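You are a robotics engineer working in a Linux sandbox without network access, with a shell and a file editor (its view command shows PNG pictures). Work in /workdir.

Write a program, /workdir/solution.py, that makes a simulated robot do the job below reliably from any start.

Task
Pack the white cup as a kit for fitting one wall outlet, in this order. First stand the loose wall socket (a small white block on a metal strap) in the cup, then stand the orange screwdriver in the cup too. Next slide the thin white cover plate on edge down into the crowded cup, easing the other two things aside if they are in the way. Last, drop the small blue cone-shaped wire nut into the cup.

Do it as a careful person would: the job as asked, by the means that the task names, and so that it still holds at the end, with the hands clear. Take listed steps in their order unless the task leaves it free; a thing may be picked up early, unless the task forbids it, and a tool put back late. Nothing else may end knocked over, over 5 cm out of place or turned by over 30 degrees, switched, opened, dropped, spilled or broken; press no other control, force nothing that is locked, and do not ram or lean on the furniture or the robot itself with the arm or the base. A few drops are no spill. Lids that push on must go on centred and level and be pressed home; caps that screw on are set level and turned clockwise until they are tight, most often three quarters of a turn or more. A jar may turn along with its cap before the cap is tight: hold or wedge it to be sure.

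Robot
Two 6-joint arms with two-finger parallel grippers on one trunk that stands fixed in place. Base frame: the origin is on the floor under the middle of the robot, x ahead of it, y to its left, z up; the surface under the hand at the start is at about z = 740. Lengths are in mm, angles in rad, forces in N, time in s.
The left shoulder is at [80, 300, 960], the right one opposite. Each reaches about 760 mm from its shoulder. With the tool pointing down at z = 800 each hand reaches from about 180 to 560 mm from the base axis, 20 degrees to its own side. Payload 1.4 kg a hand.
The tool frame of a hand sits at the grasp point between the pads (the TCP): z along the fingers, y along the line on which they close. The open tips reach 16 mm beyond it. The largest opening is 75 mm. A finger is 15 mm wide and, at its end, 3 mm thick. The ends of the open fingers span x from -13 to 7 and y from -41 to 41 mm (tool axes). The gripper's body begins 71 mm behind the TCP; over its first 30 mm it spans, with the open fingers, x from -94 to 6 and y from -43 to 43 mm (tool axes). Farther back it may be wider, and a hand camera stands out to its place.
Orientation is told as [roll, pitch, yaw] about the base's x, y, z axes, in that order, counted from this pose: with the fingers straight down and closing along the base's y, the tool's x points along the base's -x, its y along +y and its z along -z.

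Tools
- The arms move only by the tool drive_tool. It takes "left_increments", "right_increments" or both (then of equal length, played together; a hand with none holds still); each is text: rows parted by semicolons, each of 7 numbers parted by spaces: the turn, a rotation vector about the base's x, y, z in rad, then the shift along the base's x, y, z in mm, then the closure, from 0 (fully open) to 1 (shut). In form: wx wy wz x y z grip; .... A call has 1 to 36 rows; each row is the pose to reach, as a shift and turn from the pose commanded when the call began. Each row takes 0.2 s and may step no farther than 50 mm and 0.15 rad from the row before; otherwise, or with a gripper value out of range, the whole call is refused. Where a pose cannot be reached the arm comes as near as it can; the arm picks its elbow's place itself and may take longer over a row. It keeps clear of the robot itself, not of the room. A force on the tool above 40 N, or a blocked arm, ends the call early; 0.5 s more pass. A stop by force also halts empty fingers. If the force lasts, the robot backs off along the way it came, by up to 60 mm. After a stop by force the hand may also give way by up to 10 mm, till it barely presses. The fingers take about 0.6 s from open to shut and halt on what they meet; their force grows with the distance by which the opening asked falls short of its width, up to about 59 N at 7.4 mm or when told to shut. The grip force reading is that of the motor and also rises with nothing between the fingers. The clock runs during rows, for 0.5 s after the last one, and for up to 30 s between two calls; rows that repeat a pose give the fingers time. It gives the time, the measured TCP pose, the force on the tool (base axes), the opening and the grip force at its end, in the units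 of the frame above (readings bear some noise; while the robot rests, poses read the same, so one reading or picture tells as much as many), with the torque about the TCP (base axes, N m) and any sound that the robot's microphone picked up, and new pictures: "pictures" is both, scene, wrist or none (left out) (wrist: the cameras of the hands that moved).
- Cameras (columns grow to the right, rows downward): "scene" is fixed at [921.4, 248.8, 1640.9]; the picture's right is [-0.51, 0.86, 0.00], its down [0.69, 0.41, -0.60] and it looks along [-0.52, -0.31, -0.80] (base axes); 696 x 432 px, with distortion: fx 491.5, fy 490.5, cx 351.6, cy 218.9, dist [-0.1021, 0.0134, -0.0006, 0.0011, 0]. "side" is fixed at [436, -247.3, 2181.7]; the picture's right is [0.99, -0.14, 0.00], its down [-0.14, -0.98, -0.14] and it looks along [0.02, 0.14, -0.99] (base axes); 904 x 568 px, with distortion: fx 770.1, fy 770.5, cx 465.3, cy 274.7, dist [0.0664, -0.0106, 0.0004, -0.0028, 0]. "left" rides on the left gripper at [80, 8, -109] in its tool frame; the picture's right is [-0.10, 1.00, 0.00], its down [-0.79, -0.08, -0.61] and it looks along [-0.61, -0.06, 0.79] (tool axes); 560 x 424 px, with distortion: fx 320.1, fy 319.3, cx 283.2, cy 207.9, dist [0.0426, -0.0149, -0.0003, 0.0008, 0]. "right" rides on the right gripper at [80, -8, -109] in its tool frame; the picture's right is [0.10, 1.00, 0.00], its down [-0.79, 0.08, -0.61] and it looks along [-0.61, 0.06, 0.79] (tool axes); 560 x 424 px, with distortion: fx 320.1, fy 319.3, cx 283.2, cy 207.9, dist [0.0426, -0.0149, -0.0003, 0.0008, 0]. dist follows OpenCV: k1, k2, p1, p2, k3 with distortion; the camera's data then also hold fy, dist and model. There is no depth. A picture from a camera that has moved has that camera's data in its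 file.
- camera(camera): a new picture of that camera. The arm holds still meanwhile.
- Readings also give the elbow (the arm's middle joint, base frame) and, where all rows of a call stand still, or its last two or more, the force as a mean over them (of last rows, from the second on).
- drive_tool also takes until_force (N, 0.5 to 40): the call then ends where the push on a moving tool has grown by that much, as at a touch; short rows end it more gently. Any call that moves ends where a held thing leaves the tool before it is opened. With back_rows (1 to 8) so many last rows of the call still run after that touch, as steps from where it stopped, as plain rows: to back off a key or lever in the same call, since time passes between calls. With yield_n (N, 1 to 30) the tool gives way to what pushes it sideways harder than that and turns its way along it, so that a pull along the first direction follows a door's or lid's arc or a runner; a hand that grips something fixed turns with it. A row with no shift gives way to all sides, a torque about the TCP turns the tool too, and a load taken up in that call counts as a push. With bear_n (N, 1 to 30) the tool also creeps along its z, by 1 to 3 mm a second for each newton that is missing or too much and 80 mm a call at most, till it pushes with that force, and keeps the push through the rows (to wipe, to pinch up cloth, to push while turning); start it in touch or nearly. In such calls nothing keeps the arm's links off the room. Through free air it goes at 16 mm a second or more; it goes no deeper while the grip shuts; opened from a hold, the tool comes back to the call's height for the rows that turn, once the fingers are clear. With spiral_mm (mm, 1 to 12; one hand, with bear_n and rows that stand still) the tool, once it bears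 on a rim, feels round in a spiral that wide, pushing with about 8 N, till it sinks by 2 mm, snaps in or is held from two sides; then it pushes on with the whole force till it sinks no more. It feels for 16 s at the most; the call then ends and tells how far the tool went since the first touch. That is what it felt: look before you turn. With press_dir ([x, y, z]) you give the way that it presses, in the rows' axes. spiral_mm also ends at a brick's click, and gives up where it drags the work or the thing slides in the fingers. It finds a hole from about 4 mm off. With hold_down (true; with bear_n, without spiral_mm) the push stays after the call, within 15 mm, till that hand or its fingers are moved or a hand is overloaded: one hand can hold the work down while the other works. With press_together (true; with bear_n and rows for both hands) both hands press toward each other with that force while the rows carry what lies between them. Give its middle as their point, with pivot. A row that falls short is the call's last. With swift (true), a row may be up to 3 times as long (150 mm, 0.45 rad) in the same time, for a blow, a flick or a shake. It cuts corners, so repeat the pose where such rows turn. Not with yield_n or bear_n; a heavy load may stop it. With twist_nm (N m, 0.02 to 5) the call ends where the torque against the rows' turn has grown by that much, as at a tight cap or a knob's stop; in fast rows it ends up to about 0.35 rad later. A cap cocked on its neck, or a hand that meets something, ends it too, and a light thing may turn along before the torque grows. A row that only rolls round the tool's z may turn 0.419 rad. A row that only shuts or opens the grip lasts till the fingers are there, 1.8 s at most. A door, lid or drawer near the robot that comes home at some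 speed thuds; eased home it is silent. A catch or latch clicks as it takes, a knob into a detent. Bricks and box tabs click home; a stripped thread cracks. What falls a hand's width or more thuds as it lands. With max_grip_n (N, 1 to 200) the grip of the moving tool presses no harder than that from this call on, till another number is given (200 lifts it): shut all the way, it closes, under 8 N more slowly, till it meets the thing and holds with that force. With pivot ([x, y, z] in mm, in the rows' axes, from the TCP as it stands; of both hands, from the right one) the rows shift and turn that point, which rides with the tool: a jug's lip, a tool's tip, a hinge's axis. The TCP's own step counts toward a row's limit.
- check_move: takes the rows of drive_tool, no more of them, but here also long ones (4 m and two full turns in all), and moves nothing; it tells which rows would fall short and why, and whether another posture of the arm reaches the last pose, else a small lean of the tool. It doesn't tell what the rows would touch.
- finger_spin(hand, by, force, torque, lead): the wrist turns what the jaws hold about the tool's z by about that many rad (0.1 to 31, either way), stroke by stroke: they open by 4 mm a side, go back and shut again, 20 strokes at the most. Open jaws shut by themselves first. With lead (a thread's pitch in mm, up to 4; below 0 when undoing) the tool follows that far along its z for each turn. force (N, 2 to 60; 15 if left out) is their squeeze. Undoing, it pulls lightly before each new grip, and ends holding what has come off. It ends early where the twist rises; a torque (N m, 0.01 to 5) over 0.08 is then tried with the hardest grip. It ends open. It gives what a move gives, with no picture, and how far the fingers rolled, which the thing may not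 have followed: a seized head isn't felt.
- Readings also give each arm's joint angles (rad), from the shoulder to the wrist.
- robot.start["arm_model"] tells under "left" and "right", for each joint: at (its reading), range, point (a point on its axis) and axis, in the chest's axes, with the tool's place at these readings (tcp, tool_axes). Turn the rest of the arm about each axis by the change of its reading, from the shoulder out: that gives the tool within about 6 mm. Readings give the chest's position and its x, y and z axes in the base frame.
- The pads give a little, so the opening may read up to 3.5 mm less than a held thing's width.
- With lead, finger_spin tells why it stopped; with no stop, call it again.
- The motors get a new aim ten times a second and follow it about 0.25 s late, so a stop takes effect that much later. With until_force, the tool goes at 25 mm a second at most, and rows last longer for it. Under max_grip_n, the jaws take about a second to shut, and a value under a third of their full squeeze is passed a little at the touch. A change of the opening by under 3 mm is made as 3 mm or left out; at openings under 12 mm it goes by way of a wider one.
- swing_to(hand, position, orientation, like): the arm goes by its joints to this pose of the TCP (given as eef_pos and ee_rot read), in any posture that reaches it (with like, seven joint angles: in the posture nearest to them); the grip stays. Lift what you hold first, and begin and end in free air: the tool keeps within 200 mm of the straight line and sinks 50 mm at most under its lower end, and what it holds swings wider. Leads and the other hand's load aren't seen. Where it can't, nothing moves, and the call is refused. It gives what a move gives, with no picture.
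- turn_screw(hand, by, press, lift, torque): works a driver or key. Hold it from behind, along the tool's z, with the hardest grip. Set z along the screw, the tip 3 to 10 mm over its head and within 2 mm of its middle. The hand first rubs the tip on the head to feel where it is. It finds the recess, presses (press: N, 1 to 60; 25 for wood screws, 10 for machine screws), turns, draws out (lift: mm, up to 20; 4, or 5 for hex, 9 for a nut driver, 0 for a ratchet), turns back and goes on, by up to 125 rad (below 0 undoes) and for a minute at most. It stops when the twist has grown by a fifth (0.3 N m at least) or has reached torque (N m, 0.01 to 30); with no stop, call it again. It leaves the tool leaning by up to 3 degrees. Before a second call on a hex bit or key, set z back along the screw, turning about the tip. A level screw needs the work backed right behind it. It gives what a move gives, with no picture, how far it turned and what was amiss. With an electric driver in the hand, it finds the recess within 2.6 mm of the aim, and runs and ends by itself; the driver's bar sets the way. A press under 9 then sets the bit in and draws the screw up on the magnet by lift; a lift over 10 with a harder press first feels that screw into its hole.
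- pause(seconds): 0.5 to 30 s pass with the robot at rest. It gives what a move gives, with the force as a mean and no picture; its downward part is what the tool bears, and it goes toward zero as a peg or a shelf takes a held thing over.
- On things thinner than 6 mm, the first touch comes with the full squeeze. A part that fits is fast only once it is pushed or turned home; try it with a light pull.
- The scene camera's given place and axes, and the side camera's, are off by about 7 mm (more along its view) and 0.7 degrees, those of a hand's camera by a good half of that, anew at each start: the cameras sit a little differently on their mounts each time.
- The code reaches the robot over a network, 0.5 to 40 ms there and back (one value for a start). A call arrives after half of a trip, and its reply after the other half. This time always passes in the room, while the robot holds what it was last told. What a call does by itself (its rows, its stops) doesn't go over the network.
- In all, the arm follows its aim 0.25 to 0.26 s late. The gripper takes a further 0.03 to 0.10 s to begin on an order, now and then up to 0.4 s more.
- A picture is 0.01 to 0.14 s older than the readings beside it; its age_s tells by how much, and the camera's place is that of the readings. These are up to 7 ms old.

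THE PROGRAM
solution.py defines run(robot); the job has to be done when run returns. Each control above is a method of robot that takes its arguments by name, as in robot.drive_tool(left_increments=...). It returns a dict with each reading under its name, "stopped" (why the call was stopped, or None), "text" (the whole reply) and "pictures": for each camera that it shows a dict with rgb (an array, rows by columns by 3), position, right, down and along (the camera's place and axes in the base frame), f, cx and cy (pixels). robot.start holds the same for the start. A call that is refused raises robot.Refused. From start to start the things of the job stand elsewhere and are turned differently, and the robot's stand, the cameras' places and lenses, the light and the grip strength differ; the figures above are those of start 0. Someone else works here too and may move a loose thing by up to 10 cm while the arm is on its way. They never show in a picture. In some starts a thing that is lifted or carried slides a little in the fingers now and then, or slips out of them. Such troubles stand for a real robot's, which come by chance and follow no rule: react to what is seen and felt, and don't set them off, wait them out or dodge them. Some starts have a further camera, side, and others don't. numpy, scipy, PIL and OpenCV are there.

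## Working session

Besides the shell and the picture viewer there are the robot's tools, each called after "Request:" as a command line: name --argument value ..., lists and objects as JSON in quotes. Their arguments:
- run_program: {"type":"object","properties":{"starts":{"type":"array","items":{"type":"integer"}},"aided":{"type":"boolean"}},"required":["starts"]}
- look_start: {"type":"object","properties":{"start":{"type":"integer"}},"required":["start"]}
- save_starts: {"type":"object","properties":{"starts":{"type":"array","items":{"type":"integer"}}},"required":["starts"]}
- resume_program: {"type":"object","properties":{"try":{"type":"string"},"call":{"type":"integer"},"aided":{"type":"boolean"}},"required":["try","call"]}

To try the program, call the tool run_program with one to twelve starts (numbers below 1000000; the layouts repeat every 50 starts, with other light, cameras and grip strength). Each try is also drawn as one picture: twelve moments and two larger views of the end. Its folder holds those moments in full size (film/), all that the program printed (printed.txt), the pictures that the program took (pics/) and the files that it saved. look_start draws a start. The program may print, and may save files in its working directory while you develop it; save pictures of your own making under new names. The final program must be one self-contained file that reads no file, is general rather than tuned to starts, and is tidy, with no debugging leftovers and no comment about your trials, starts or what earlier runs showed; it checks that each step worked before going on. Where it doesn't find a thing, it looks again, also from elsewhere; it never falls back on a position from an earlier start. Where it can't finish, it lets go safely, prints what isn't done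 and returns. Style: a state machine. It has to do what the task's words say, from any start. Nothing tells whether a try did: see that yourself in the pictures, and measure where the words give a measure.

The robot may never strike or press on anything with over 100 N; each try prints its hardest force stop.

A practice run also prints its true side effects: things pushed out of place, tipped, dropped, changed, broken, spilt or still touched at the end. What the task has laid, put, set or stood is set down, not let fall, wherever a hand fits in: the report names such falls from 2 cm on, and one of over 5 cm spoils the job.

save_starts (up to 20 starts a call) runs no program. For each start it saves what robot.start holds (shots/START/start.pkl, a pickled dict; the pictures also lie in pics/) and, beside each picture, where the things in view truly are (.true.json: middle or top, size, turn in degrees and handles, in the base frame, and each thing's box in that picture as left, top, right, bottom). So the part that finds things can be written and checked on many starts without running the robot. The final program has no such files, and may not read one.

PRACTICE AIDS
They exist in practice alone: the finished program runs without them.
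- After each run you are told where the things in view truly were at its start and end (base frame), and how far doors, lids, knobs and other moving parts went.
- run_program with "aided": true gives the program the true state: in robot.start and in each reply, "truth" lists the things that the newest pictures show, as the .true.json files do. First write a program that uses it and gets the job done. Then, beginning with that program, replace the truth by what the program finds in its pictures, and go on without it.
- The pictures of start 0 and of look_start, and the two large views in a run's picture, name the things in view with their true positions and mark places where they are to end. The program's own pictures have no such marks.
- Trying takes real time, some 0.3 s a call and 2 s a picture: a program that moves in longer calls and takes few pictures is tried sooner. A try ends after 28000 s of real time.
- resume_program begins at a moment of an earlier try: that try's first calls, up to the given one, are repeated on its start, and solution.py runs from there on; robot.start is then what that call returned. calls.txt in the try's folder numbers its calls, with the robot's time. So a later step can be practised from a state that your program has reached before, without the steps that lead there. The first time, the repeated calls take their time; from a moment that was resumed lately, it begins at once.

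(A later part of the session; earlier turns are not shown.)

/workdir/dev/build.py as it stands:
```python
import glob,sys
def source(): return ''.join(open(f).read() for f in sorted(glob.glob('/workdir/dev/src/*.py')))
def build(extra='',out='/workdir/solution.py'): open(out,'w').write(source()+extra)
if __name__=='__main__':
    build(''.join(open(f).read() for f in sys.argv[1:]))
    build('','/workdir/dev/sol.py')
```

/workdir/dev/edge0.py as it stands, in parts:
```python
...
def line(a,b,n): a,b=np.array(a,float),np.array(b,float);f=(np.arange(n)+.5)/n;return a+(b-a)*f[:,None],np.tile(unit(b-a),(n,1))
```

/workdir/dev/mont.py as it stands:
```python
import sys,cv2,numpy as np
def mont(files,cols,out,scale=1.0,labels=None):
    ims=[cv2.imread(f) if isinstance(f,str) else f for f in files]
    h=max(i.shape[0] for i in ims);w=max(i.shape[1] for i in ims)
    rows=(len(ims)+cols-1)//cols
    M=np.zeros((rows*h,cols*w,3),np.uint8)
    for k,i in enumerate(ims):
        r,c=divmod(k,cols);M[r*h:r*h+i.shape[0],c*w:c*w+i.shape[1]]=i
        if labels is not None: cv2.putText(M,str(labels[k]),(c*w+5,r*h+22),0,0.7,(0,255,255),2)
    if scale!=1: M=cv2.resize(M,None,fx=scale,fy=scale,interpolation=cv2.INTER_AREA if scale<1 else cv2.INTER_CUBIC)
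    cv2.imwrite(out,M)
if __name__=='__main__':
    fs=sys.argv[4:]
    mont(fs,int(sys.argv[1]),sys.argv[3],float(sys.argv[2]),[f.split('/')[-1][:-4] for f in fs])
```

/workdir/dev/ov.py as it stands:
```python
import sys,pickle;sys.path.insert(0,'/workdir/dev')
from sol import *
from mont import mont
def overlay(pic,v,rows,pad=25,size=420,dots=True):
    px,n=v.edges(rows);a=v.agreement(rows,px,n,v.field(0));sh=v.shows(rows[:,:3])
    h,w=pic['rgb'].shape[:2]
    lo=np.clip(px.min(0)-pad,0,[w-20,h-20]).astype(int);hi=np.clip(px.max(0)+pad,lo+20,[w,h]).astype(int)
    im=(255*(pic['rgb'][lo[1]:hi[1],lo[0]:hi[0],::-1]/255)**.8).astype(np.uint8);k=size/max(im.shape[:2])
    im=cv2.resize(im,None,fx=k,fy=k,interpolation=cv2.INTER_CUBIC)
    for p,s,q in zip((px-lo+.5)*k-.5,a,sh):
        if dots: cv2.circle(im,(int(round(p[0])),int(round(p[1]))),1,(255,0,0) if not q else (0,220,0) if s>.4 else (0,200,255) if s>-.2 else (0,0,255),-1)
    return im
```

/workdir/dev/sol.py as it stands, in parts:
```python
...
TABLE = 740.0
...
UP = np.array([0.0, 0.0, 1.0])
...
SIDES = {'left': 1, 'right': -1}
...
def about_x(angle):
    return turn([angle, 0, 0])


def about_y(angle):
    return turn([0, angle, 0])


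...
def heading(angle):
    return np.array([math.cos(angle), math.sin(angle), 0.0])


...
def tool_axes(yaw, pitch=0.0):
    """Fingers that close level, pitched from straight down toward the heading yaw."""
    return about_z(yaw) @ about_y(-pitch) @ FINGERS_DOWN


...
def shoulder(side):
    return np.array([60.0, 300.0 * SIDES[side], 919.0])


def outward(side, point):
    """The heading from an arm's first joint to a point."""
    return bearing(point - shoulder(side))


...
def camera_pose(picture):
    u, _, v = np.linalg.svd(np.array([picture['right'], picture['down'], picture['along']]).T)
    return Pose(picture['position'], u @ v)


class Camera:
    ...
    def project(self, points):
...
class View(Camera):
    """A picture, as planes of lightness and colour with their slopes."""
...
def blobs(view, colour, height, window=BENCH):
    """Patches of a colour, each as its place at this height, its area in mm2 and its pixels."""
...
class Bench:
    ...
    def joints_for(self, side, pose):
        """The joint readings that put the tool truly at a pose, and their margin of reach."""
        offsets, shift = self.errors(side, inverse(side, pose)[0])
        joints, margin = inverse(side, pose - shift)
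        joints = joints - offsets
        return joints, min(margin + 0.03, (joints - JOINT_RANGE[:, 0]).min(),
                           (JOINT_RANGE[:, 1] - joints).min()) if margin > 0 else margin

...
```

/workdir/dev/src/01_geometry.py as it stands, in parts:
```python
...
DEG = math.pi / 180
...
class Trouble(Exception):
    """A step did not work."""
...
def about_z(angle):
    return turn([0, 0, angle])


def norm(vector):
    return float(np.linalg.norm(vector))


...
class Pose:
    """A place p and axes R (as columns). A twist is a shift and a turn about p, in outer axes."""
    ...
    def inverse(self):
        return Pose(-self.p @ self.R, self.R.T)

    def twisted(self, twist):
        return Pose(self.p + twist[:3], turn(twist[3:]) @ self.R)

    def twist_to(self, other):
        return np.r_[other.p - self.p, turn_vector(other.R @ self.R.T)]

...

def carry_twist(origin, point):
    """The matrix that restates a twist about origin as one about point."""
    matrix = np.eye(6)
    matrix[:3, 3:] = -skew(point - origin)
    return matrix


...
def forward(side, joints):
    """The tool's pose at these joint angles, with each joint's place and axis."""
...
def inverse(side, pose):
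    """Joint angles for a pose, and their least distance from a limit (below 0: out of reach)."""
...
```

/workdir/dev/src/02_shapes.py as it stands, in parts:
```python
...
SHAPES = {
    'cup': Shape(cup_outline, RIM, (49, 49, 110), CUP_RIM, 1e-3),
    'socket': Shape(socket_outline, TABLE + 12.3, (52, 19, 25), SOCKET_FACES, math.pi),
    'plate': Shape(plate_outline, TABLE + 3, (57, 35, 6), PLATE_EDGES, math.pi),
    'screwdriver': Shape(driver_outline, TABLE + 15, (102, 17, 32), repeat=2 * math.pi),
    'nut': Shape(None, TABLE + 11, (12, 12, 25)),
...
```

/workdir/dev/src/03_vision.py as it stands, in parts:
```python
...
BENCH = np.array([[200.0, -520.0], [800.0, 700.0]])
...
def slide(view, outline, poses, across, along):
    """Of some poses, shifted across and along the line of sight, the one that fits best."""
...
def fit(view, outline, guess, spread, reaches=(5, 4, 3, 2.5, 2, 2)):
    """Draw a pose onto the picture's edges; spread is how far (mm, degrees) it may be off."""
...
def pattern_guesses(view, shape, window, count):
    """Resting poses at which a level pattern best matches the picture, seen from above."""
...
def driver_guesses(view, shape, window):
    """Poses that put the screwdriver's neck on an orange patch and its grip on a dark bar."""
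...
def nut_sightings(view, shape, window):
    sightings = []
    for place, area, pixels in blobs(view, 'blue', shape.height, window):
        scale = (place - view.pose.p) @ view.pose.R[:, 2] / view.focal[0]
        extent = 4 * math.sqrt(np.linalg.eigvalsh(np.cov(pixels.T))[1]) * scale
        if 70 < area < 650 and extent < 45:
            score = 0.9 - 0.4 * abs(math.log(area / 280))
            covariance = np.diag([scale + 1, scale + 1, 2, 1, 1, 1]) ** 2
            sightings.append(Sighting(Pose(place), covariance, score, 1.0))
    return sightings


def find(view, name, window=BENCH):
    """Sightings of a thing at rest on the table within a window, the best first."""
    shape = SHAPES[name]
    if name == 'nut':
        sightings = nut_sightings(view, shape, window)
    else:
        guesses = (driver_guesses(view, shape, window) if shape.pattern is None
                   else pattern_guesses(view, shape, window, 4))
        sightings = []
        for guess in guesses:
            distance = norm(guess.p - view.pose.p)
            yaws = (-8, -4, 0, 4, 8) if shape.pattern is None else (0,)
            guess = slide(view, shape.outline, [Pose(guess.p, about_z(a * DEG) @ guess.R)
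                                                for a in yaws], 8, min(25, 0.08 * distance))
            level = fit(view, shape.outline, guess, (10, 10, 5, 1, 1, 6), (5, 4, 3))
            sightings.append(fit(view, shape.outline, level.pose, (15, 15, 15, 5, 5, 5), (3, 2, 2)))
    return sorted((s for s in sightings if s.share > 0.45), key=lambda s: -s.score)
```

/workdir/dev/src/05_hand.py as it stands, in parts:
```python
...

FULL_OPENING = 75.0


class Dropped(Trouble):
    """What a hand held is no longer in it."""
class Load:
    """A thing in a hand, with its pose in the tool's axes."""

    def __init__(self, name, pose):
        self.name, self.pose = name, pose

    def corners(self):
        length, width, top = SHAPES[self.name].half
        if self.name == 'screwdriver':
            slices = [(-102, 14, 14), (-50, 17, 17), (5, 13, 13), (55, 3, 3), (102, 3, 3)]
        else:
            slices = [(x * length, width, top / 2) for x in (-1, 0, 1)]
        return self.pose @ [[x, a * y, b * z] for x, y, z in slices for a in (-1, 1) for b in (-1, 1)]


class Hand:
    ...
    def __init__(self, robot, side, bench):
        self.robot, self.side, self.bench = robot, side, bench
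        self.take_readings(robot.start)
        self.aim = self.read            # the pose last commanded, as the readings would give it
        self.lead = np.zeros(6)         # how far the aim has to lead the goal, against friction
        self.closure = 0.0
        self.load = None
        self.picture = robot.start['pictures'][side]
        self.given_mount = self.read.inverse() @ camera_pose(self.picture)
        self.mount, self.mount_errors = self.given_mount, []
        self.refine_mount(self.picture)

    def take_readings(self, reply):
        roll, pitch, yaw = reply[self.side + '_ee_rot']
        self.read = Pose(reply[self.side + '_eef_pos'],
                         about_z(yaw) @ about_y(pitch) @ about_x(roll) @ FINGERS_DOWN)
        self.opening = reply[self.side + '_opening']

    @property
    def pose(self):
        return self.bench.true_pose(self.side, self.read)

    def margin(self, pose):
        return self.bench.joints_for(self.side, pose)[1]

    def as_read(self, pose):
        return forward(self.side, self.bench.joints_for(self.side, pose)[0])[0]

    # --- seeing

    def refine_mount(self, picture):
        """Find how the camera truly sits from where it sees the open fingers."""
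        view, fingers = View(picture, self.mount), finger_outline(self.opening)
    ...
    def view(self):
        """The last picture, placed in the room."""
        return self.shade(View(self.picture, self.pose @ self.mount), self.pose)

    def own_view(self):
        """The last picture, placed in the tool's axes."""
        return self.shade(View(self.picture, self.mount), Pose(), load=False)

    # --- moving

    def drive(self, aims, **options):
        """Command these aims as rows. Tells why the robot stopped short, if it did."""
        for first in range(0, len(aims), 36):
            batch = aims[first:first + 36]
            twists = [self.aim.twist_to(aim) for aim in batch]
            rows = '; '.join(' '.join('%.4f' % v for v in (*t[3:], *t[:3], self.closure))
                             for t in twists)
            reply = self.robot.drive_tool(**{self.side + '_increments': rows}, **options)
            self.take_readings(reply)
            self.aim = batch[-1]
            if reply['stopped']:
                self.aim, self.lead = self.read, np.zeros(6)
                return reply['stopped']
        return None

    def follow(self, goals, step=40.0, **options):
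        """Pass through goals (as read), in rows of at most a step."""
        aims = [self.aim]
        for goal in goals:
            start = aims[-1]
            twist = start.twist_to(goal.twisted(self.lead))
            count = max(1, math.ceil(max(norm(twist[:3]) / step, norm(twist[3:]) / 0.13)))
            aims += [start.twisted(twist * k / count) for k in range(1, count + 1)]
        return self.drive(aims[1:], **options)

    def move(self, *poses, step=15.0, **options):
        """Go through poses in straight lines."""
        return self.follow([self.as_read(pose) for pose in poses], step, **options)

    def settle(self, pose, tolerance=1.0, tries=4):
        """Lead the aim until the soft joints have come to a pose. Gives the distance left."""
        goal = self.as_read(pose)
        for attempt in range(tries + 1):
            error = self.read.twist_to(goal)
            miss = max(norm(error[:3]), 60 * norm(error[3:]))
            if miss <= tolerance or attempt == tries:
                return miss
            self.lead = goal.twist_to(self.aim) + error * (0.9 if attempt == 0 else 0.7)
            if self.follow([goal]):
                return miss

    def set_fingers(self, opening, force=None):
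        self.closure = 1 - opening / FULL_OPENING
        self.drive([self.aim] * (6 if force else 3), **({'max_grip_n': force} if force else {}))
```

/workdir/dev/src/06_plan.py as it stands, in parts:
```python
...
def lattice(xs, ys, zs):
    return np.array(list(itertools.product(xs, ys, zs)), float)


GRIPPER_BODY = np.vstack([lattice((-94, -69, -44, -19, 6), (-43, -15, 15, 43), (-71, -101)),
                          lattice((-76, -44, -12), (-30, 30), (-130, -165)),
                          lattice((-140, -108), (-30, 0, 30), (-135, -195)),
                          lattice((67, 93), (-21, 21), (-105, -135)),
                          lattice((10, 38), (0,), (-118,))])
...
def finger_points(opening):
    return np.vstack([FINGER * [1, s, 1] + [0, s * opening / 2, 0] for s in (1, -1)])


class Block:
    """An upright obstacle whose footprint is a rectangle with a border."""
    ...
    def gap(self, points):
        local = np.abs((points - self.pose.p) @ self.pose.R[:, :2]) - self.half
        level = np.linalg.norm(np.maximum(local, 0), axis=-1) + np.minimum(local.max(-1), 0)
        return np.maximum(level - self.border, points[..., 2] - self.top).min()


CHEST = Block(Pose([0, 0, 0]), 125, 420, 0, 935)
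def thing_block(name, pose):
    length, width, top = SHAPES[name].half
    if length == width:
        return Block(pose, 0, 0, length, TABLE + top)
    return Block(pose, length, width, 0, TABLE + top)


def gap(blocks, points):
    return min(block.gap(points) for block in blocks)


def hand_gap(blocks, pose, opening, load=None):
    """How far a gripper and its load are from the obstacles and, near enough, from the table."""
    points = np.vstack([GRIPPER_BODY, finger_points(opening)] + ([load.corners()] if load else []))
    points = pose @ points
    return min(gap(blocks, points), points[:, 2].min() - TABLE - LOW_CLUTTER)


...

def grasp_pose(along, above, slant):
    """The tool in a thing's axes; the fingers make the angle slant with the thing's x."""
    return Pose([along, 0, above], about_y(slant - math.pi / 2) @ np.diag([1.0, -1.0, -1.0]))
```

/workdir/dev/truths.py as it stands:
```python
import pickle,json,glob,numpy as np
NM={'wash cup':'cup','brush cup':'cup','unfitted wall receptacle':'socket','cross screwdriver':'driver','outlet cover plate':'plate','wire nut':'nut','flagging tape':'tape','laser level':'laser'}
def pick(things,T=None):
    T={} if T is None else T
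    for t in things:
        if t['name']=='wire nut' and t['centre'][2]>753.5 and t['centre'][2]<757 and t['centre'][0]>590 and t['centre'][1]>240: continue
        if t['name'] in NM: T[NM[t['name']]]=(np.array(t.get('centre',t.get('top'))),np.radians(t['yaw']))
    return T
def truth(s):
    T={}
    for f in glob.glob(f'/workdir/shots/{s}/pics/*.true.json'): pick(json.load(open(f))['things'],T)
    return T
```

View /workdir/dev/m1.png

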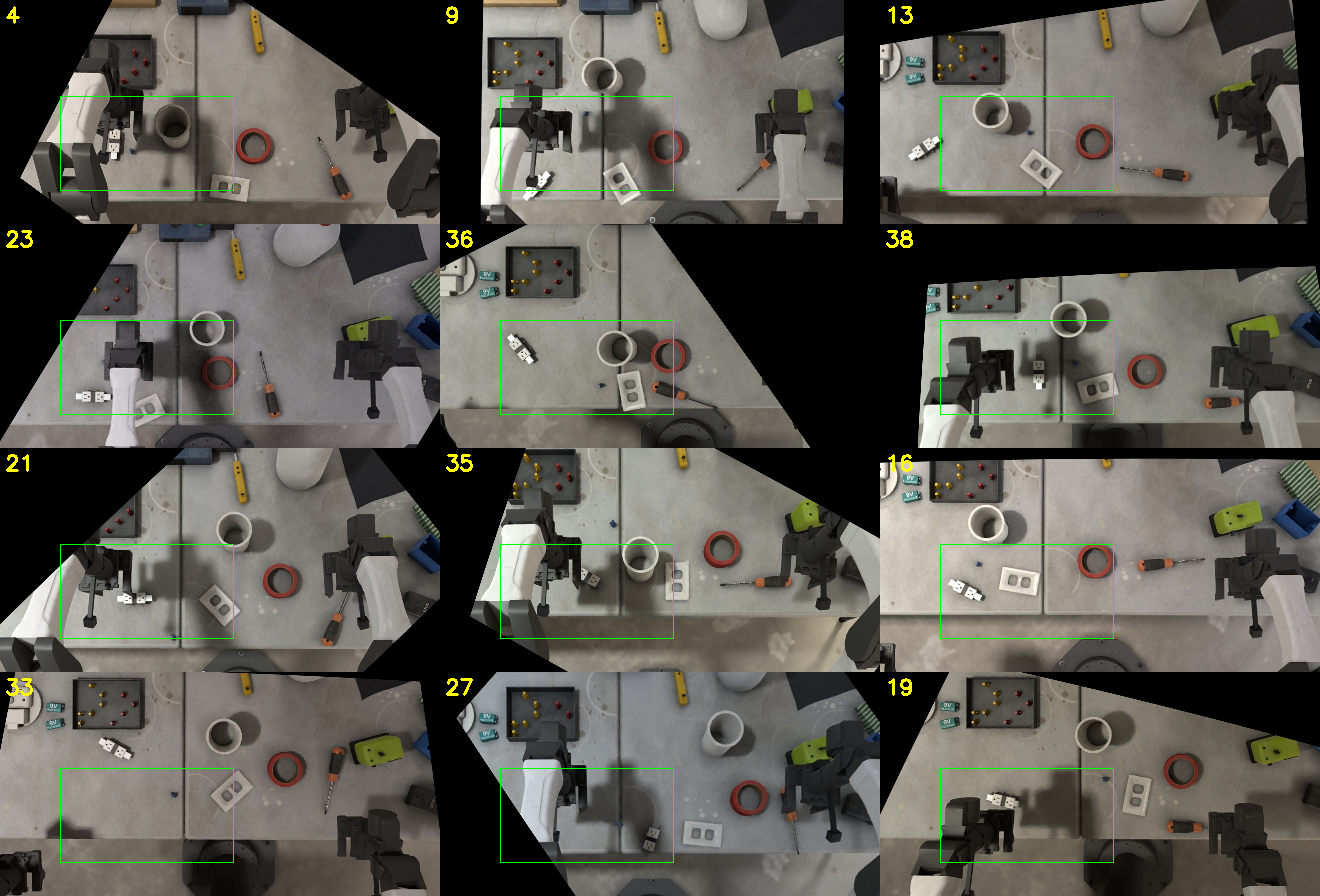

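```bash
cd /workdir/dev; python3 - <<'E'
p='src/05_hand.py';s=open(p).read()
i=s.index('    # --- moving')
s=s[:i]+'''    # --- moving

    def drive(self, aims, **options):
        """Command these aims, in as many rows as they need."""
        rows = [self.aim]
        for aim in aims:
            rows += line(rows[-1], aim, 45.0, 0.14)
        for first in range(1, len(rows), 36):
            twists = [self.aim.twist_to(row) for row in rows[first:first + 36]]
            text = '; '.join(' '.join('%.4f' % v for v in (*t[3:], *t[:3], self.closure))
                             for t in twists)
            reply = self.robot.drive_tool(**{self.side + '_increments': text}, **options)
            self.take_readings(reply)
            self.aim = self.read if reply['stopped'] else self.aim.twisted(twists[-1])
            if self.load and self.opening < self.load.width / 2:
                name, self.load = self.load.name, None
                raise Dropped(f'the {name} slipped out of the {self.side} hand')
            if reply['stopped']:
                raise Trouble(f'the {self.side} arm was stopped: {reply["stopped"]}')

    def follow(self, poses):
        """Pass through poses, a row each, aiming past each by the joints' friction."""
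        at, aims = self.joints, []
        for pose in poses:
            goal = self.bench.joints_for(self.side, pose)[0]
            turning = np.abs(goal - at) > 0.06 * DEG
            self.way = np.where(turning, np.sign(goal - at), self.way)
            at = np.where(turning, goal, at)
            aims.append(forward(self.side, goal + self.sag + self.way * FRICTION)[0])
        self.drive(aims)

    def move(self, *poses, step=15.0):
        """Go through poses in straight lines."""
        path = [self.pose]
        for pose in poses:
            path += line(path[-1], pose, step, step / 200)
        self.follow(path[1:])

    def settle(self, pose, tolerance=1.0, step=15.0):
        """Go to a pose in free air, and lead the aim until the soft joints have come to it."""
        self.move(pose, step=step)
        for _ in range(4):
            miss = self.pose.twist_to(pose)
            if max(norm(miss[:3]), 80 * norm(miss[3:])) <= tolerance:
                return
            error = self.bench.joints_for(self.side, pose)[0] - self.joints
            self.sag += error * np.where(error * self.way > 0, 0.9, 0.4)
            self.sag = np.clip(self.sag, -MAX_SAG, MAX_SAG)
            self.follow([pose])

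    def relax(self):
        """Stop pressing on whatever the hand has met."""
        self.way = np.zeros(6)
        self.drive([forward(self.side, self.joints + self.sag)[0]])

    def grip(self, force):
        self.closure = 1.0
        self.drive([self.aim] * 6, max_grip_n=force)

    def open(self, opening=FULL_OPENING):
        self.load, self.closure = None, 1 - opening / FULL_OPENING
        self.drive([self.aim] * 4)
        self.sag = np.zeros(6)
'''
s=s.replace('''FULL_OPENING = 75.0
''','''FULL_OPENING = 75.0
FRICTION = np.array([0.22, 0.66, 0.33, 0.33, 0.2, 0.23]) * DEG      # how far a joint trails its aim
MAX_SAG = np.array([0.4, 0.8, 0.8, 2.2, 0.6, 0.8]) * DEG
''')
s=s.replace('''        self.lead = np.zeros(6)         # how far the aim has to lead the goal, against friction
''','''        self.way = np.zeros(6)          # which way each joint last turned
        self.sag = np.zeros(6)          # how far each joint gives under the load
''')
s=s.replace('''    def margin(self, pose):
        return self.bench.joints_for(self.side, pose)[1]

    def as_read(self, pose):
        return forward(self.side, self.bench.joints_for(self.side, pose)[0])[0]
''','''    @property
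    def joints(self):
        return inverse(self.side, self.read)[0]

    def margin(self, pose):
        return self.bench.joints_for(self.side, pose)[1]
''')
s=s.replace('''    """A thing in a hand, with its pose in the tool's axes."""

    def __init__(self, name, pose):
        self.name, self.pose = name, pose
''','''    """A thing in a hand, with its pose in the tool's axes and its width between the fingers."""

    def __init__(self, name, pose, width=0.0):
        self.name, self.pose, self.width = name, pose, width
''')
open(p,'w').write(s)

p='src/01_geometry.py';s=open(p).read()
s=s.replace('''def carry_twist(''','''def line(start, end, step, angle):
    """Even steps from one pose to another, none over this length and angle."""
    twist = start.twist_to(end)
    count = max(1, math.ceil(max(norm(twist[:3]) / step, norm(twist[3:]) / angle)))
    return [start.twisted(twist * k / count) for k in range(1, count + 1)]


def carry_twist(''')
open(p,'w').write(s)

p='src/03_vision.py';s=open(p).read()
s=s.replace('''            covariance = np.diag([scale + 1, scale + 1, 2, 1, 1, 1]) ** 2
''','''            covariance = np.diag([scale + 1] * 3 + [1] * 3) ** 2
            covariance[:3, :3] += np.outer(place - view.pose.p, place - view.pose.p)
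''')
i=s.index('def find(')
s=s[:i]+'''def home_in(view, shape, guess, across):
    """Fit a resting thing to the picture from a rough guess."""
    along = min(25, max(across, 0.08 * norm(guess.p - view.pose.p)))
    yaws = (0,) if shape.repeat < DEG else (-8, -4, 0, 4, 8)
    guess = slide(view, shape.outline, [Pose(guess.p, about_z(a * DEG) @ guess.R) for a in yaws],
                  across, along)
    guess = slide(view, shape.outline, [guess], 4, along / 3)
    level = fit(view, shape.outline, guess, (10, 10, 5, 1.5, 1.5, 6), (5, 4, 3))
    return fit(view, shape.outline, level.pose, (15, 15, 15, 5, 5, 5), (3, 2, 2))


def find(view, name, window=BENCH, expected=None):
    """Sightings of a thing at rest on the table within a window, the best first."""
    shape = SHAPES[name]
    if name == 'nut':
        sightings = nut_sightings(view, shape, window)
    else:
        guesses = (driver_guesses(view, shape, window) if shape.pattern is None
                   else pattern_guesses(view, shape, window, 4))
        sightings = [home_in(view, shape, guess, 8) for guess in guesses]
        if expected:
            sightings.append(home_in(view, shape, expected, 18))
    return sorted((s for s in sightings if s.share > 0.45), key=lambda s: -s.score)
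'''
open(p,'w').write(s)
E
cd ..; python3 dev/t_find.py 0 20
```

```text
72.64272475242615
('cup', 'scene') true [0.56 0.7  0.74 0.76 0.8 ] false [0.25 0.3  0.32] wins 20 []
('socket', 'scene') true [0.   0.74 0.76 0.8  0.84] false [0.45 0.5  0.57] wins 19 [(5, 0, np.float64(0.48), [648, 471, 763])]
('plate', 'scene') true [0.   0.57 0.74 0.85 0.92] false [0.48 0.54 0.84] wins 18 [(10, 0, np.float64(0.84), [376, 2, 708])]
('screwdriver', 'scene') true [0.   0.   0.62 0.74 0.81] false [0.61 0.69 0.85] wins 16 [(4, 0, np.float64(0.66), [319, -326, 731]), (10, 0, np.float64(0.65), [439, -318, 769]), (14, 0, np.float64(0.73), [489, -287, 733]), (16, 0, np.float64(0.85), [473, -202, 725])]
('nut', 'scene') true [0.   0.58 0.62 0.73 0.8 ] false [0.   0.   0.74] wins 19 [(10, 0, 0.74, [559, 200, 751])]
('cup', 'side') true [0.46 0.69 0.73 0.79 0.81] false [0.24 0.32 0.35] wins 20 []
('socket', 'side') true [0.   0.   0.63 0.71 0.78] false [0.45 0.51 0.61] wins 16 [(12, np.float64(0.53), np.float64(0.61), [365, 217, 710]), (14, 0, np.float64(0.5), [373, 204, 736]), (15, 0, np.float64(0.48), [561, 113, 720])]
('plate', 'side') true [0.86 0.89 0.91 0.92 0.93] false [0.42 0.48 0.52] wins 20 []
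('screwdriver', 'side') true [0.   0.   0.6  0.75 0.84] false [0.54 0.62 0.63] wins 17 [(11, 0, np.float64(0.49), [280, -236, 730])]
('nut', 'side') true [0.   0.   0.4  0.49 0.72] false [0. 0. 0.] wins 17 []
```

```bash
cd /workdir/dev; python3 - <<'E'
p='src/06_plan.py';s=open(p).read()
i=s.index('def grasp_pose(')
s=s[:i]+'''def resting_pose(side):
    """Folded up over the table's edge, where the arm hides nothing from the fixed cameras."""
    yaw = 15 * DEG * SIDES[side]
    return Pose(shoulder(side) + heading(yaw) * 250 + UP * 85, tool_axes(yaw, 25 * DEG))


HALF_TURN = Pose(R=about_z(math.pi))


class Grip:
    """How a thing is taken from the table."""

    def __init__(self, name, along, tips, slants, opening, width, force):
        self.name = name
        self.along = along          # where the fingers take it, on its x
        self.tips = tips            # how high the fingertips are over the table then
        self.slants = slants        # angles (degrees) between the fingers and its x, best first
        self.opening, self.width, self.force = opening, width, force

    def grasps(self):
        """The tool's poses in the thing's axes."""
        for slant in np.array(self.slants) * DEG:
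            depth = 16 * math.sin(slant) + max(4 * math.cos(slant), -7 * math.cos(slant))
            yield Pose([self.along, 0, TABLE + self.tips + depth - SHAPES[self.name].height],
                       about_y(slant - math.pi / 2) @ np.diag([1.0, -1.0, -1.0]))


ANY_SLANT = (90, 80, 100, 110, 70, 120, 60, 130)
PACKING_GRIPS = {
    'socket': Grip('socket', -48.5, 8.5, (74, 70, 78, 66), 45, 17.5, 30),
    'screwdriver': Grip('screwdriver', -7, 2.5, ANY_SLANT[:5], 56, 25.0, 45),
    'plate': Grip('plate', -50, 0.0, (74, 70, 78, 66), 75, 69.5, 30),
    'nut': Grip('nut', 4, 4.0, (125, 115, 105, 95), 45, 14.0, 20),
}
SHIFTING_GRIPS = {
    'socket': Grip('socket', 0, 3.0, ANY_SLANT, 60, 33.0, 35),
    'plate': Grip('plate', 0, 0.0, ANY_SLANT, 75, 69.5, 30),
}


def ways_round(name, pose):
    """The poses in which a resting thing looks the same."""
    if name == 'nut':
        return [Pose(pose.p, about_z(yaw * DEG)) for yaw in range(0, 360, 15)]
    return [pose] if name == 'screwdriver' else [pose, pose @ HALF_TURN]


def ease(side, tool, opening, blocks):
    """How easily a hand gets down to a grasp: 1 with room to spare, 0 at the limit."""
    reach = inverse(side, tool)[1] / 0.14
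    if reach <= 0:
        return reach
    room = gap(blocks, tool @ np.vstack([GRIPPER_BODY, finger_points(opening)])) / 22
    return min(1.0, reach, room, inverse(side, tool + UP * 50)[1] / 0.14)


class Pick:
    """A hand, a grip, and the tool's pose in the axes of the thing turned one way round."""

    def __init__(self, side, grip, thing, grasp, worth):
        self.side, self.grip, self.thing, self.grasp, self.worth = side, grip, thing, grasp, worth


def picks(sides, grip, pose, blocks):
    """The ways to pick a thing up, the best first."""
    found = []
    for side, thing, (rank, grasp) in itertools.product(sides, ways_round(grip.name, pose),
                                                        enumerate(grip.grasps())):
        tool = thing @ grasp
        worth = ease(side, tool, grip.opening, blocks)
        if worth > 0:
            worth -= 0.025 * rank + 0.02 * abs(inverse(side, tool)[0][5])
            found.append(Pick(side, grip, thing, grasp, worth))
    return sorted(found, key=lambda pick: -pick.worth)


def footprint(name, pose):
    length, width, _ = SHAPES[name].half
    return pose @ lattice(np.linspace(-length, length, 7), (-width, 0, width), (0,)) * [1, 1, 0]


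def plan_shift(name, pose, blocks, near_edge):
    """A pick, and a free spot to put the thing down on from which it can be taken for packing."""
    holds = picks(SIDES, SHIFTING_GRIPS[name], pose, blocks)
    final, best = PACKING_GRIPS[name], (0.0, None, None)
    grasp = next(final.grasps())
    places = lattice(near_edge + np.arange(45, 200, 25), np.arange(-20, 460, 30), (pose.p[2],))
    for place in sorted(places, key=lambda place: norm(place - pose.p)):
        for yaw in np.arange(75, 286, 15) * DEG:
            spot = Pose(place, about_z(outward('left', place) + yaw))
            worth = min(ease('left', spot @ grasp, final.opening, blocks),
                        gap(blocks, footprint(name, spot)) / 35) - norm(place - pose.p) / 2000
            for hold, end in itertools.product(holds[:10] if worth > best[0] else (),
                                               ways_round(name, spot)):
                both = min(worth, hold.worth,
                           ease(hold.side, end @ hold.grasp, hold.grip.opening, blocks))
                if both > best[0]:
                    best = both, hold, end
    return best


def meeting(load, grasp):
    """A pose between the arms where the left hand can take a load over from the right hand."""
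    def reach(thing):
        return min(inverse('right', thing @ load.pose.inverse())[1],
                   *(inverse('left', thing @ grasp @ Pose([0, 0, -back]))[1] for back in (0, 70)))

    return max((Pose([x, 0, 1010], about_z(yaw * DEG) @ about_y(tip * DEG) @ about_x(math.pi / 2))
                for x in (340, 370, 400) for tip in range(0, 181, 15) for yaw in (-15, 0, 15)),
               key=reach)
'''
open(p,'w').write(s)
E
python3 build.py; cat > t_plan.py <<'E'
from ov import *
from truths import truth
import time
N={'cup':'cup','socket':'socket','plate':'plate','screwdriver':'driver','nut':'nut'}
print(inverse('left',resting_pose('left')),hand_gap([CHEST],resting_pose('left'),75))
for s in range(40):
    T=truth(s);P={n:Pose([*T[k][0][:2],SHAPES[n].height],about_z(T[k][1]+(math.pi/2 if n in('plate','socket') else 0))) for n,k in N.items()}
    clutter=[CHEST,Block(Pose(T['tape'][0]),0,0,52,772)]+([Block(Pose(T['laser'][0]),0,0,70,850)] if 'laser' in T else [])
    edge=min(footprint(n,p)[:,0].min() for n,p in P.items());out='%2d'%s
    for n in('socket','screwdriver','plate','nut'):
        pose=P.pop(n);bl=clutter+[thing_block(m,p) for m,p in P.items()]
        k=picks(['right' if n=='screwdriver' else 'left'],PACKING_GRIPS[n],pose,bl);w=k[0].worth if k else 0
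        out+=' | %s %.2f'%(n[:3],w)
        if w<.5 and n in SHIFTING_GRIPS:
            t=time.time();b,h,e=plan_shift(n,pose,bl,edge);out+=' shift %.2f'%b+(' %s %d,%d %.0fs'%(h.side[0],*e.p[:2],time.time()-t) if h else '')
    print(out)
E
python3 t_plan.py
```

```text
(array([-2.61799388e-01, -3.16574374e-01,  2.01032211e+00,  1.01151260e+00,
        1.57079633e+00,  8.18733586e-17]), np.float64(0.5244873959156215)) 124.85881929696325
 0 | soc 0.00 shift 1.00 l 527,250 0s | scr 0.94 | pla 0.00 shift 0.94 r 477,-20 0s | nut 1.00
 1 | soc 0.00 shift 0.94 l 526,370 1s | scr 0.97 | pla 0.00 shift 1.00 l 401,100 0s | nut 1.00
 2 | soc 0.00 shift 0.99 l 485,310 1s | scr 0.99 | pla 0.00 shift 0.99 l 385,70 0s | nut 1.00
 3 | soc 0.00 shift 0.98 l 498,310 1s | scr 0.99 | pla 0.00 shift 0.99 l 398,160 0s | nut 1.00
 4 | soc 0.94 | scr 0.00 | pla 0.99 | nut 1.00
 5 | soc 0.00 shift 0.99 l 494,190 1s | scr 0.63 | pla 0.92 | nut 1.00
 6 | soc 0.00 shift 0.98 l 504,430 1s | scr 0.98 | pla 0.92 | nut 1.00
 7 | soc 0.98 | scr 0.00 | pla 0.97 | nut 1.00
 8 | soc 0.98 | scr 0.97 | pla 0.96 | nut 1.00
 9 | soc 0.99 | scr 0.93 | pla 0.99 | nut 1.00
10 | soc 0.98 | scr 0.00 | pla 0.00 shift 0.99 l 394,40 0s | nut 1.00
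11 | soc 0.98 | scr 0.32 | pla 0.30 shift 0.99 l 369,70 0s | nut 1.00
12 | soc 0.99 | scr 0.00 | pla 0.96 | nut 1.00
13 | soc 0.98 | scr -0.07 | pla 0.97 | nut 0.97
14 | soc 0.99 | scr 0.88 | pla 0.97 | nut 1.00
15 | soc 0.98 | scr 0.96 | pla 0.96 | nut 1.00
16 | soc 0.94 | scr 0.97 | pla 0.92 | nut 0.99
17 | soc 0.00 shift 1.00 l 446,220 1s | scr 0.97 | pla 0.00 shift 0.99 l 321,100 0s | nut 0.99
18 | soc 0.00 shift 0.99 l 431,370 1s | scr 0.98 | pla 0.00 shift 0.98 r 381,40 0s | nut 1.00
19 | soc 0.98 | scr 0.98 | pla 0.00 shift 0.97 r 441,-20 0s | nut 1.00
20 | soc 0.00 shift 0.97 l 418,430 1s | scr 0.00 | pla 0.00 shift 0.94 l 468,220 1s | nut 1.00
21 | soc 0.98 | scr 0.00 | pla 0.98 | nut 0.99
22 | soc 0.56 | scr 0.99 | pla 0.97 | nut 0.57
23 | soc 0.98 | scr 0.00 | pla 0.99 | nut 1.00
24 | soc 0.00 shift 0.94 l 572,220 1s | scr 0.97 | pla 0.00 shift 0.99 l 447,40 0s | nut 1.00
25 | soc 0.98 | scr 0.98 | pla 0.26 shift 0.89 r 331,-20 1s | nut 0.98
26 | soc 0.32 shift 0.99 l 453,310 1s | scr 0.99 | pla 0.00 shift 0.97 r 428,-20 0s | nut 1.00
27 | soc 0.94 | scr 0.94 | pla 0.00 shift 0.97 l 353,-20 0s | nut 1.00
28 | soc 0.72 | scr 0.98 | pla 0.98 | nut 1.00
29 | soc 0.00 shift 0.96 l 424,340 1s | scr 0.00 | pla 0.00 shift 1.00 l 374,40 1s | nut 1.00
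30 | soc 0.97 | scr 0.98 | pla 0.98 | nut 1.00
31 | soc 0.96 | scr 0.00 | pla 0.37 shift 0.99 l 366,190 0s | nut 1.00
32 | soc 0.00 shift 0.94 l 474,190 1s | scr 0.00 | pla 0.43 shift 0.99 r 399,10 0s | nut 1.00
33 | soc 0.57 | scr 0.00 | pla 0.00 shift 0.92 l 498,10 0s | nut 1.00
34 | soc 0.00 shift 0.93 l 487,430 1s | scr 0.97 | pla 0.94 | nut 1.00
35 | soc 0.98 | scr 0.97 | pla 0.00 shift 0.01 l 465,-20 1s | nut 1.00
36 | soc 0.00 shift 0.99 l 483,430 1s | scr 0.97 | pla 0.00 shift 0.86 l 333,100 1s | nut 1.00
37 | soc 0.52 | scr 0.00 | pla 0.94 | nut 1.00
38 | soc 0.30 shift 1.00 l 417,220 1s | scr 0.97 | pla 0.36 shift 0.99 l 342,40 0s | nut 1.00
39 | soc 0.98 | scr 0.86 | pla 0.00 shift 0.97 r 334,-20 0s | nut 1.00
```

```bash
cd /workdir/dev; python3 - <<'E'
p='src/06_plan.py';s=open(p).read()
s=s.replace('''            yield Pose([self.along, 0, TABLE + self.tips + depth - SHAPES[self.name].height],
                       about_y(slant - math.pi / 2) @ np.diag([1.0, -1.0, -1.0]))
''','''            place = [self.along, 0, TABLE + self.tips + depth - SHAPES[self.name].height]
            axes = about_y(slant - math.pi / 2) @ np.diag([1.0, -1.0, -1.0])
            yield Pose(place, axes)
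            if self.name == 'screwdriver':
                yield Pose(place, HALF_TURN.R @ axes)
''')
s=s.replace("np.arange(45, 200, 25)","np.arange(45, 180, 25)")
open(p,'w').write(s)
E
python3 build.py; cat >> t_plan.py <<'E'
E
sed -i 's/for s in range(40):/for s in map(int,sys.argv[1:]) if len(sys.argv)>1 else range(40):/' t_plan.py
python3 t_plan.py | cut -c1-200 | awk -F'|' '{printf "%s%s;", $1,$3}'; echo; python3 - <<'E'
import sys;sys.path.insert(0,'/workdir/dev')
from ov import *
pose=Pose([452,-10,743]);bl=[CHEST,Block(Pose([542,-140,0]),0,0,52,772),thing_block('cup',Pose([491,100,850]))]
for side in SIDES:
  for th in ways_round('plate',pose):
    print(side,[(sl,round(inverse(side,th@g)[1],2),round(gap(bl,(th@g)@np.vstack([GRIPPER_BODY,finger_points(75)])))) for sl,g in zip(ANY_SLANT,SHIFTING_GRIPS['plate'].grasps())])
E
```

```text
(array([-2.61799388e-01, -3.16574374e-01,  2.01032211e+00,  1.01151260e+00,;        1.57079633e+00,  8.18733586e-17]), np.float64(0.5244873959156215)) 124.85881929696325; 0  scr 0.91 ; 1  scr 0.97 ; 2  scr 0.99 ; 3  scr 0.99 ; 4  scr 0.97 ; 5  scr 0.67 ; 6  scr 0.98 ; 7  scr 0.45 ; 8  scr 0.97 ; 9  scr 0.88 ;10  scr 0.97 ;11  scr 0.96 ;12  scr 0.87 ;13  scr 0.96 ;14  scr 0.96 ;15  scr 0.96 ;16  scr 0.97 ;17  scr 0.97 ;18  scr 0.98 ;19  scr 0.98 ;20  scr 0.96 ;21  scr 0.97 ;22  scr 0.99 ;23  scr 0.97 ;24  scr 0.97 ;25  scr 0.98 ;26  scr 0.99 ;27  scr 0.89 ;28  scr 0.98 ;29  scr 0.97 ;30  scr 0.98 ;31  scr 0.97 ;32  scr 0.97 ;33  scr 0.00 ;34  scr 0.97 ;35  scr 0.97 ;36  scr 0.97 ;37  scr 0.07 ;38  scr 0.97 ;39  scr 0.96 ;
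left [(90, np.float64(-0.35), 9), (80, np.float64(-0.32), 15), (100, np.float64(-0.4), 5), (110, np.float64(-0.46), 2), (70, np.float64(-0.3), 22), (120, np.float64(-0.26), 1), (60, np.float64(-0.3), 25), (130, np.float64(-0.54), 1)]
left [(90, np.float64(-0.0), 1), (80, np.float64(-0.27), 1), (100, 0.36, 2), (110, 0.51, 1), (70, np.float64(-0.54), 1), (120, 0.63, 1), (60, np.float64(-0.82), 3), (130, 0.72, 4)]
right [(90, np.float64(-0.39), 9), (80, np.float64(-0.35), 15), (100, np.float64(-0.43), 5), (110, np.float64(-0.49), 2), (70, np.float64(-0.33), 22), (120, np.float64(-0.17), 1), (60, np.float64(-0.33), 25), (130, np.float64(-0.45), 1)]
right [(90, 0.21, 1), (80, np.float64(-0.18), 1), (100, 0.42, 2), (110, 0.56, 1), (70, np.float64(-0.45), 1), (120, 0.67, 1), (60, np.float64(-0.73), 3), (130, 0.77, 4)]
```

```bash
cd /workdir/dev; python3 - <<'E'
p='src/06_plan.py';s=open(p).read()
i=s.index('class Grip:');j=s.index('def ways_round')
s=s[:i]+'''class Grip:
    """How a thing is taken from the table."""

    def __init__(self, name, places, slants, tips, opening, width, force):
        self.name, self.opening, self.width, self.force = name, opening, width, force
        self.grasps = []    # the tool's poses in the thing's axes, the best first
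        for along, slant in itertools.product(places, np.array(slants) * DEG):
            depth = 16 * math.sin(slant) + max(4 * math.cos(slant), -7 * math.cos(slant))
            place = [along, 0, TABLE + tips + depth - SHAPES[name].height]
            axes = about_y(slant - math.pi / 2) @ np.diag([1.0, -1.0, -1.0])
            self.grasps.append(Pose(place, axes))
            if name == 'screwdriver':
                self.grasps.append(Pose(place, HALF_TURN.R @ axes))


# Places are along the thing's x, slants between it and the fingers; tips is the fingertips' height.
PACKING_GRIPS = {
    'socket': Grip('socket', [-48.5], [74, 70, 78, 66], tips=8.5, opening=45, width=17.5, force=30),
    'screwdriver': Grip('screwdriver', [-7], [90, 100, 80, 110, 120],
                        tips=2.5, opening=56, width=25, force=45),
    'plate': Grip('plate', [-50], [74, 70, 78, 66], tips=0, opening=75, width=69.5, force=30),
    'nut': Grip('nut', [4], [125, 115, 105, 95], tips=4, opening=45, width=14, force=20),
}
SHIFTING_GRIPS = {
    'socket': Grip('socket', [0], [90, 100, 80, 110, 70, 120, 130],
                   tips=3, opening=60, width=33, force=35),
    'plate': Grip('plate', [0, 42, -42], [90, 100, 80, 110, 120],
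                  tips=0, opening=75, width=69.5, force=30),
}


'''+s[j:]
s=s.replace("enumerate(grip.grasps())","enumerate(grip.grasps)").replace("grasp = next(final.grasps())","grasp = final.grasps[0]")
s=s.replace("worth -= 0.025 * rank + 0.02","worth -= 0.15 * rank / len(grip.grasps) + 0.02")
open(p,'w').write(s)
E
python3 build.py; python3 t_plan.py | grep -E "scr 0.[0-6]|shift 0.[0-7]|scr -|nut 0.[0-7]"
```

```text
 5 | soc 0.00 shift 0.98 l 469,190 0s | scr 0.68 | pla 0.89 | nut 1.00
 7 | soc 0.98 | scr 0.41 | pla 0.97 | nut 1.00
22 | soc 0.56 | scr 0.99 | pla 0.97 | nut 0.57
33 | soc 0.54 | scr 0.35 | pla 0.00 shift 0.97 l 498,10 0s | nut 1.00
35 | soc 0.98 | scr 0.97 | pla 0.00 shift 0.43 r 440,-20 1s | nut 1.00
37 | soc 0.50 shift 0.89 l 416,220 2s | scr 0.11 | pla 0.91 | nut 1.00
```

```bash
cd /workdir/dev; python3 - <<'E'
import sys,json,glob;sys.path.insert(0,'/workdir/dev')
from ov import *
from truths import truth
for s in(37,33,7):
    T=truth(s);pose=Pose([*T['driver'][0][:2],755],about_z(T['driver'][1]));print(s,T['laser'],T['tape'][0],pose.p)
    bl=[Block(Pose(T['tape'][0]),0,0,52,772),Block(Pose(T['laser'][0]),0,0,70,850)]
    print([(round(float(inverse('right',pose@g)[1]),2),[round(b.gap((pose@g)@np.vstack([GRIPPER_BODY,finger_points(56)]))) for b in bl]) for g in PACKING_GRIPS['screwdriver'].grasps])
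print([t for t in json.load(open('/workdir/shots/37/pics/000_scene.true.json'))['things'] if t['name']=='laser level'])
ims=[]
for s in(37,33,7,5):
    st=pickle.load(open(f'/workdir/shots/{s}/start.pkl','rb'));T=truth(s)
    for cam in('scene','side'):
        pic=st['pictures'][cam];v=View(pic,camera_pose(pic));px=v.project(T['laser'][0]*.6+T['driver'][0]*.4).astype(int)
        im=pic['rgb'][:,:,::-1].copy();im=cv2.copyMakeBorder(im,80,80,80,80,0)[px[1]:px[1]+160,px[0]:px[0]+160];ims.append(cv2.resize(im,None,fx=2,fy=2))
        print(s,cam,[(p.round(),round(a)) for p,a,_ in blobs(v,'green',800)],[(p.round(),round(a)) for p,a,_ in blobs(v,'red',760) if a>600])
mont(ims,4,'m1.png')
E
```

```text
37 (array([ 530., -400.,  787.]), np.float64(-1.3089969389957472)) [ 483. -140.  755.] [ 486. -282.  755.]
[(-0.97, [42, 7]), (0.53, [42, 2]), (-0.98, [41, 4]), (0.67, [47, 3]), (-0.96, [43, 10]), (0.33, [39, 2]), (-0.99, [38, 2]), (0.8, [51, 2]), (-1.01, [39, 2]), (0.9, [51, 3])]
33 (array([ 630., -400.,  787.]), np.float64(-1.3089969389957472)) [ 568. -140.  755.] [ 532. -282.  755.]
[(0.22, [44, -16]), (-0.85, [43, 14]), (0.46, [45, -10]), (-0.87, [44, 8]), (-0.22, [43, -19]), (-0.84, [43, 29]), (0.62, [48, -1]), (-0.89, [46, 9]), (0.74, [51, 10]), (-0.19, [48, 8])]
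7 (array([ 580., -400.,  787.]), np.float64(-1.3089969389957472)) [ 490. -140.  755.] [ 481. -330.  755.]
[(0.65, [92, -23]), (0.49, [58, 4]), (0.63, [75, -21]), (0.42, [74, -4]), (0.62, [102, -23]), (0.56, [41, 11]), (0.56, [55, -16]), (0.34, [87, -10]), (0.49, [32, -8]), (0.25, [99, -15])]
[{'name': 'laser level', 'centre': [530.0, -400.0, 787.0], 'size': [120.0, 70.0, 95.0], 'yaw': -75.0, 'tilt': 0, 'foot_top_z': [740.0, 835.0], 'box': [118, 213, 194, 272]}]
37 scene [(array([ 507., -400.,  800.]), 9193), (array([700., -17., 800.]), 494)] [(array([ 472., -132.,  760.]), 2945), (array([ 761., -329.,  760.]), 2978)]
37 side [(array([ 548., -365.,  800.]), 1662), (array([739., -11., 800.]), 1949), (array([679., 399., 800.]), 107), (array([652., 399., 800.]), 75), (array([706., 430., 800.]), 123), (array([625., 429., 800.]), 66), (array([624., 460., 800.]), 79), (array([596., 460., 800.]), 53)] [(array([ 488., -135.,  760.]), 2857)]
33 scene [(array([ 624., -358.,  800.]), 7118), (array([752., 434., 800.]), 129), (array([779., 464., 800.]), 160), (array([725., 434., 800.]), 127), (array([699., 464., 800.]), 107), (array([699., 493., 800.]), 127), (array([674., 493., 800.]), 79), (array([721., 556., 800.]), 35), (array([723., 584., 800.]), 34), (array([677., 557., 800.]), 49), (array([672., 585., 800.]), 29)] [(array([555., -93., 760.]), 3032)]
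33 side [(array([ 623., -409.,  800.]), 9532), (array([703., 436., 800.]), 24), (array([727., 435., 800.]), 38), (array([728., 405., 800.]), 45), (array([754., 375., 800.]), 59), (array([780., 375., 800.]), 58)] [(array([ 566., -147.,  760.]), 2914)]
7 scene [(array([ 594., -391.,  800.]), 8997)] [(array([ 516., -123.,  760.]), 3085), (array([ 769., -452.,  760.]), 2939)]
7 side [(array([654., 424., 800.]), 161), (array([680., 424., 800.]), 156), (array([680., 394., 800.]), 154), (array([707., 364., 800.]), 149), (array([734., 364., 800.]), 173), (array([760., 394., 800.]), 154), (array([791., -41., 800.]), 1545), (array([ 575., -402.,  800.]), 6905)] [(array([ 496., -152.,  760.]), 2768)]
5 scene [(array([726., -58., 800.]), 1104), (array([ 555., -408.,  800.]), 8748)] []
5 side [(array([639., 456., 800.]), 67), (array([666., 455., 800.]), 67), (array([666., 426., 800.]), 113), (array([747., 426., 800.]), 93), (array([694., 395., 800.]), 100), (array([719., 394., 800.]), 77), (array([775., -20., 800.]), 1685), (array([ 573., -386.,  800.]), 7902)] [(array([ 454., -152.,  760.]), 1294)]
```

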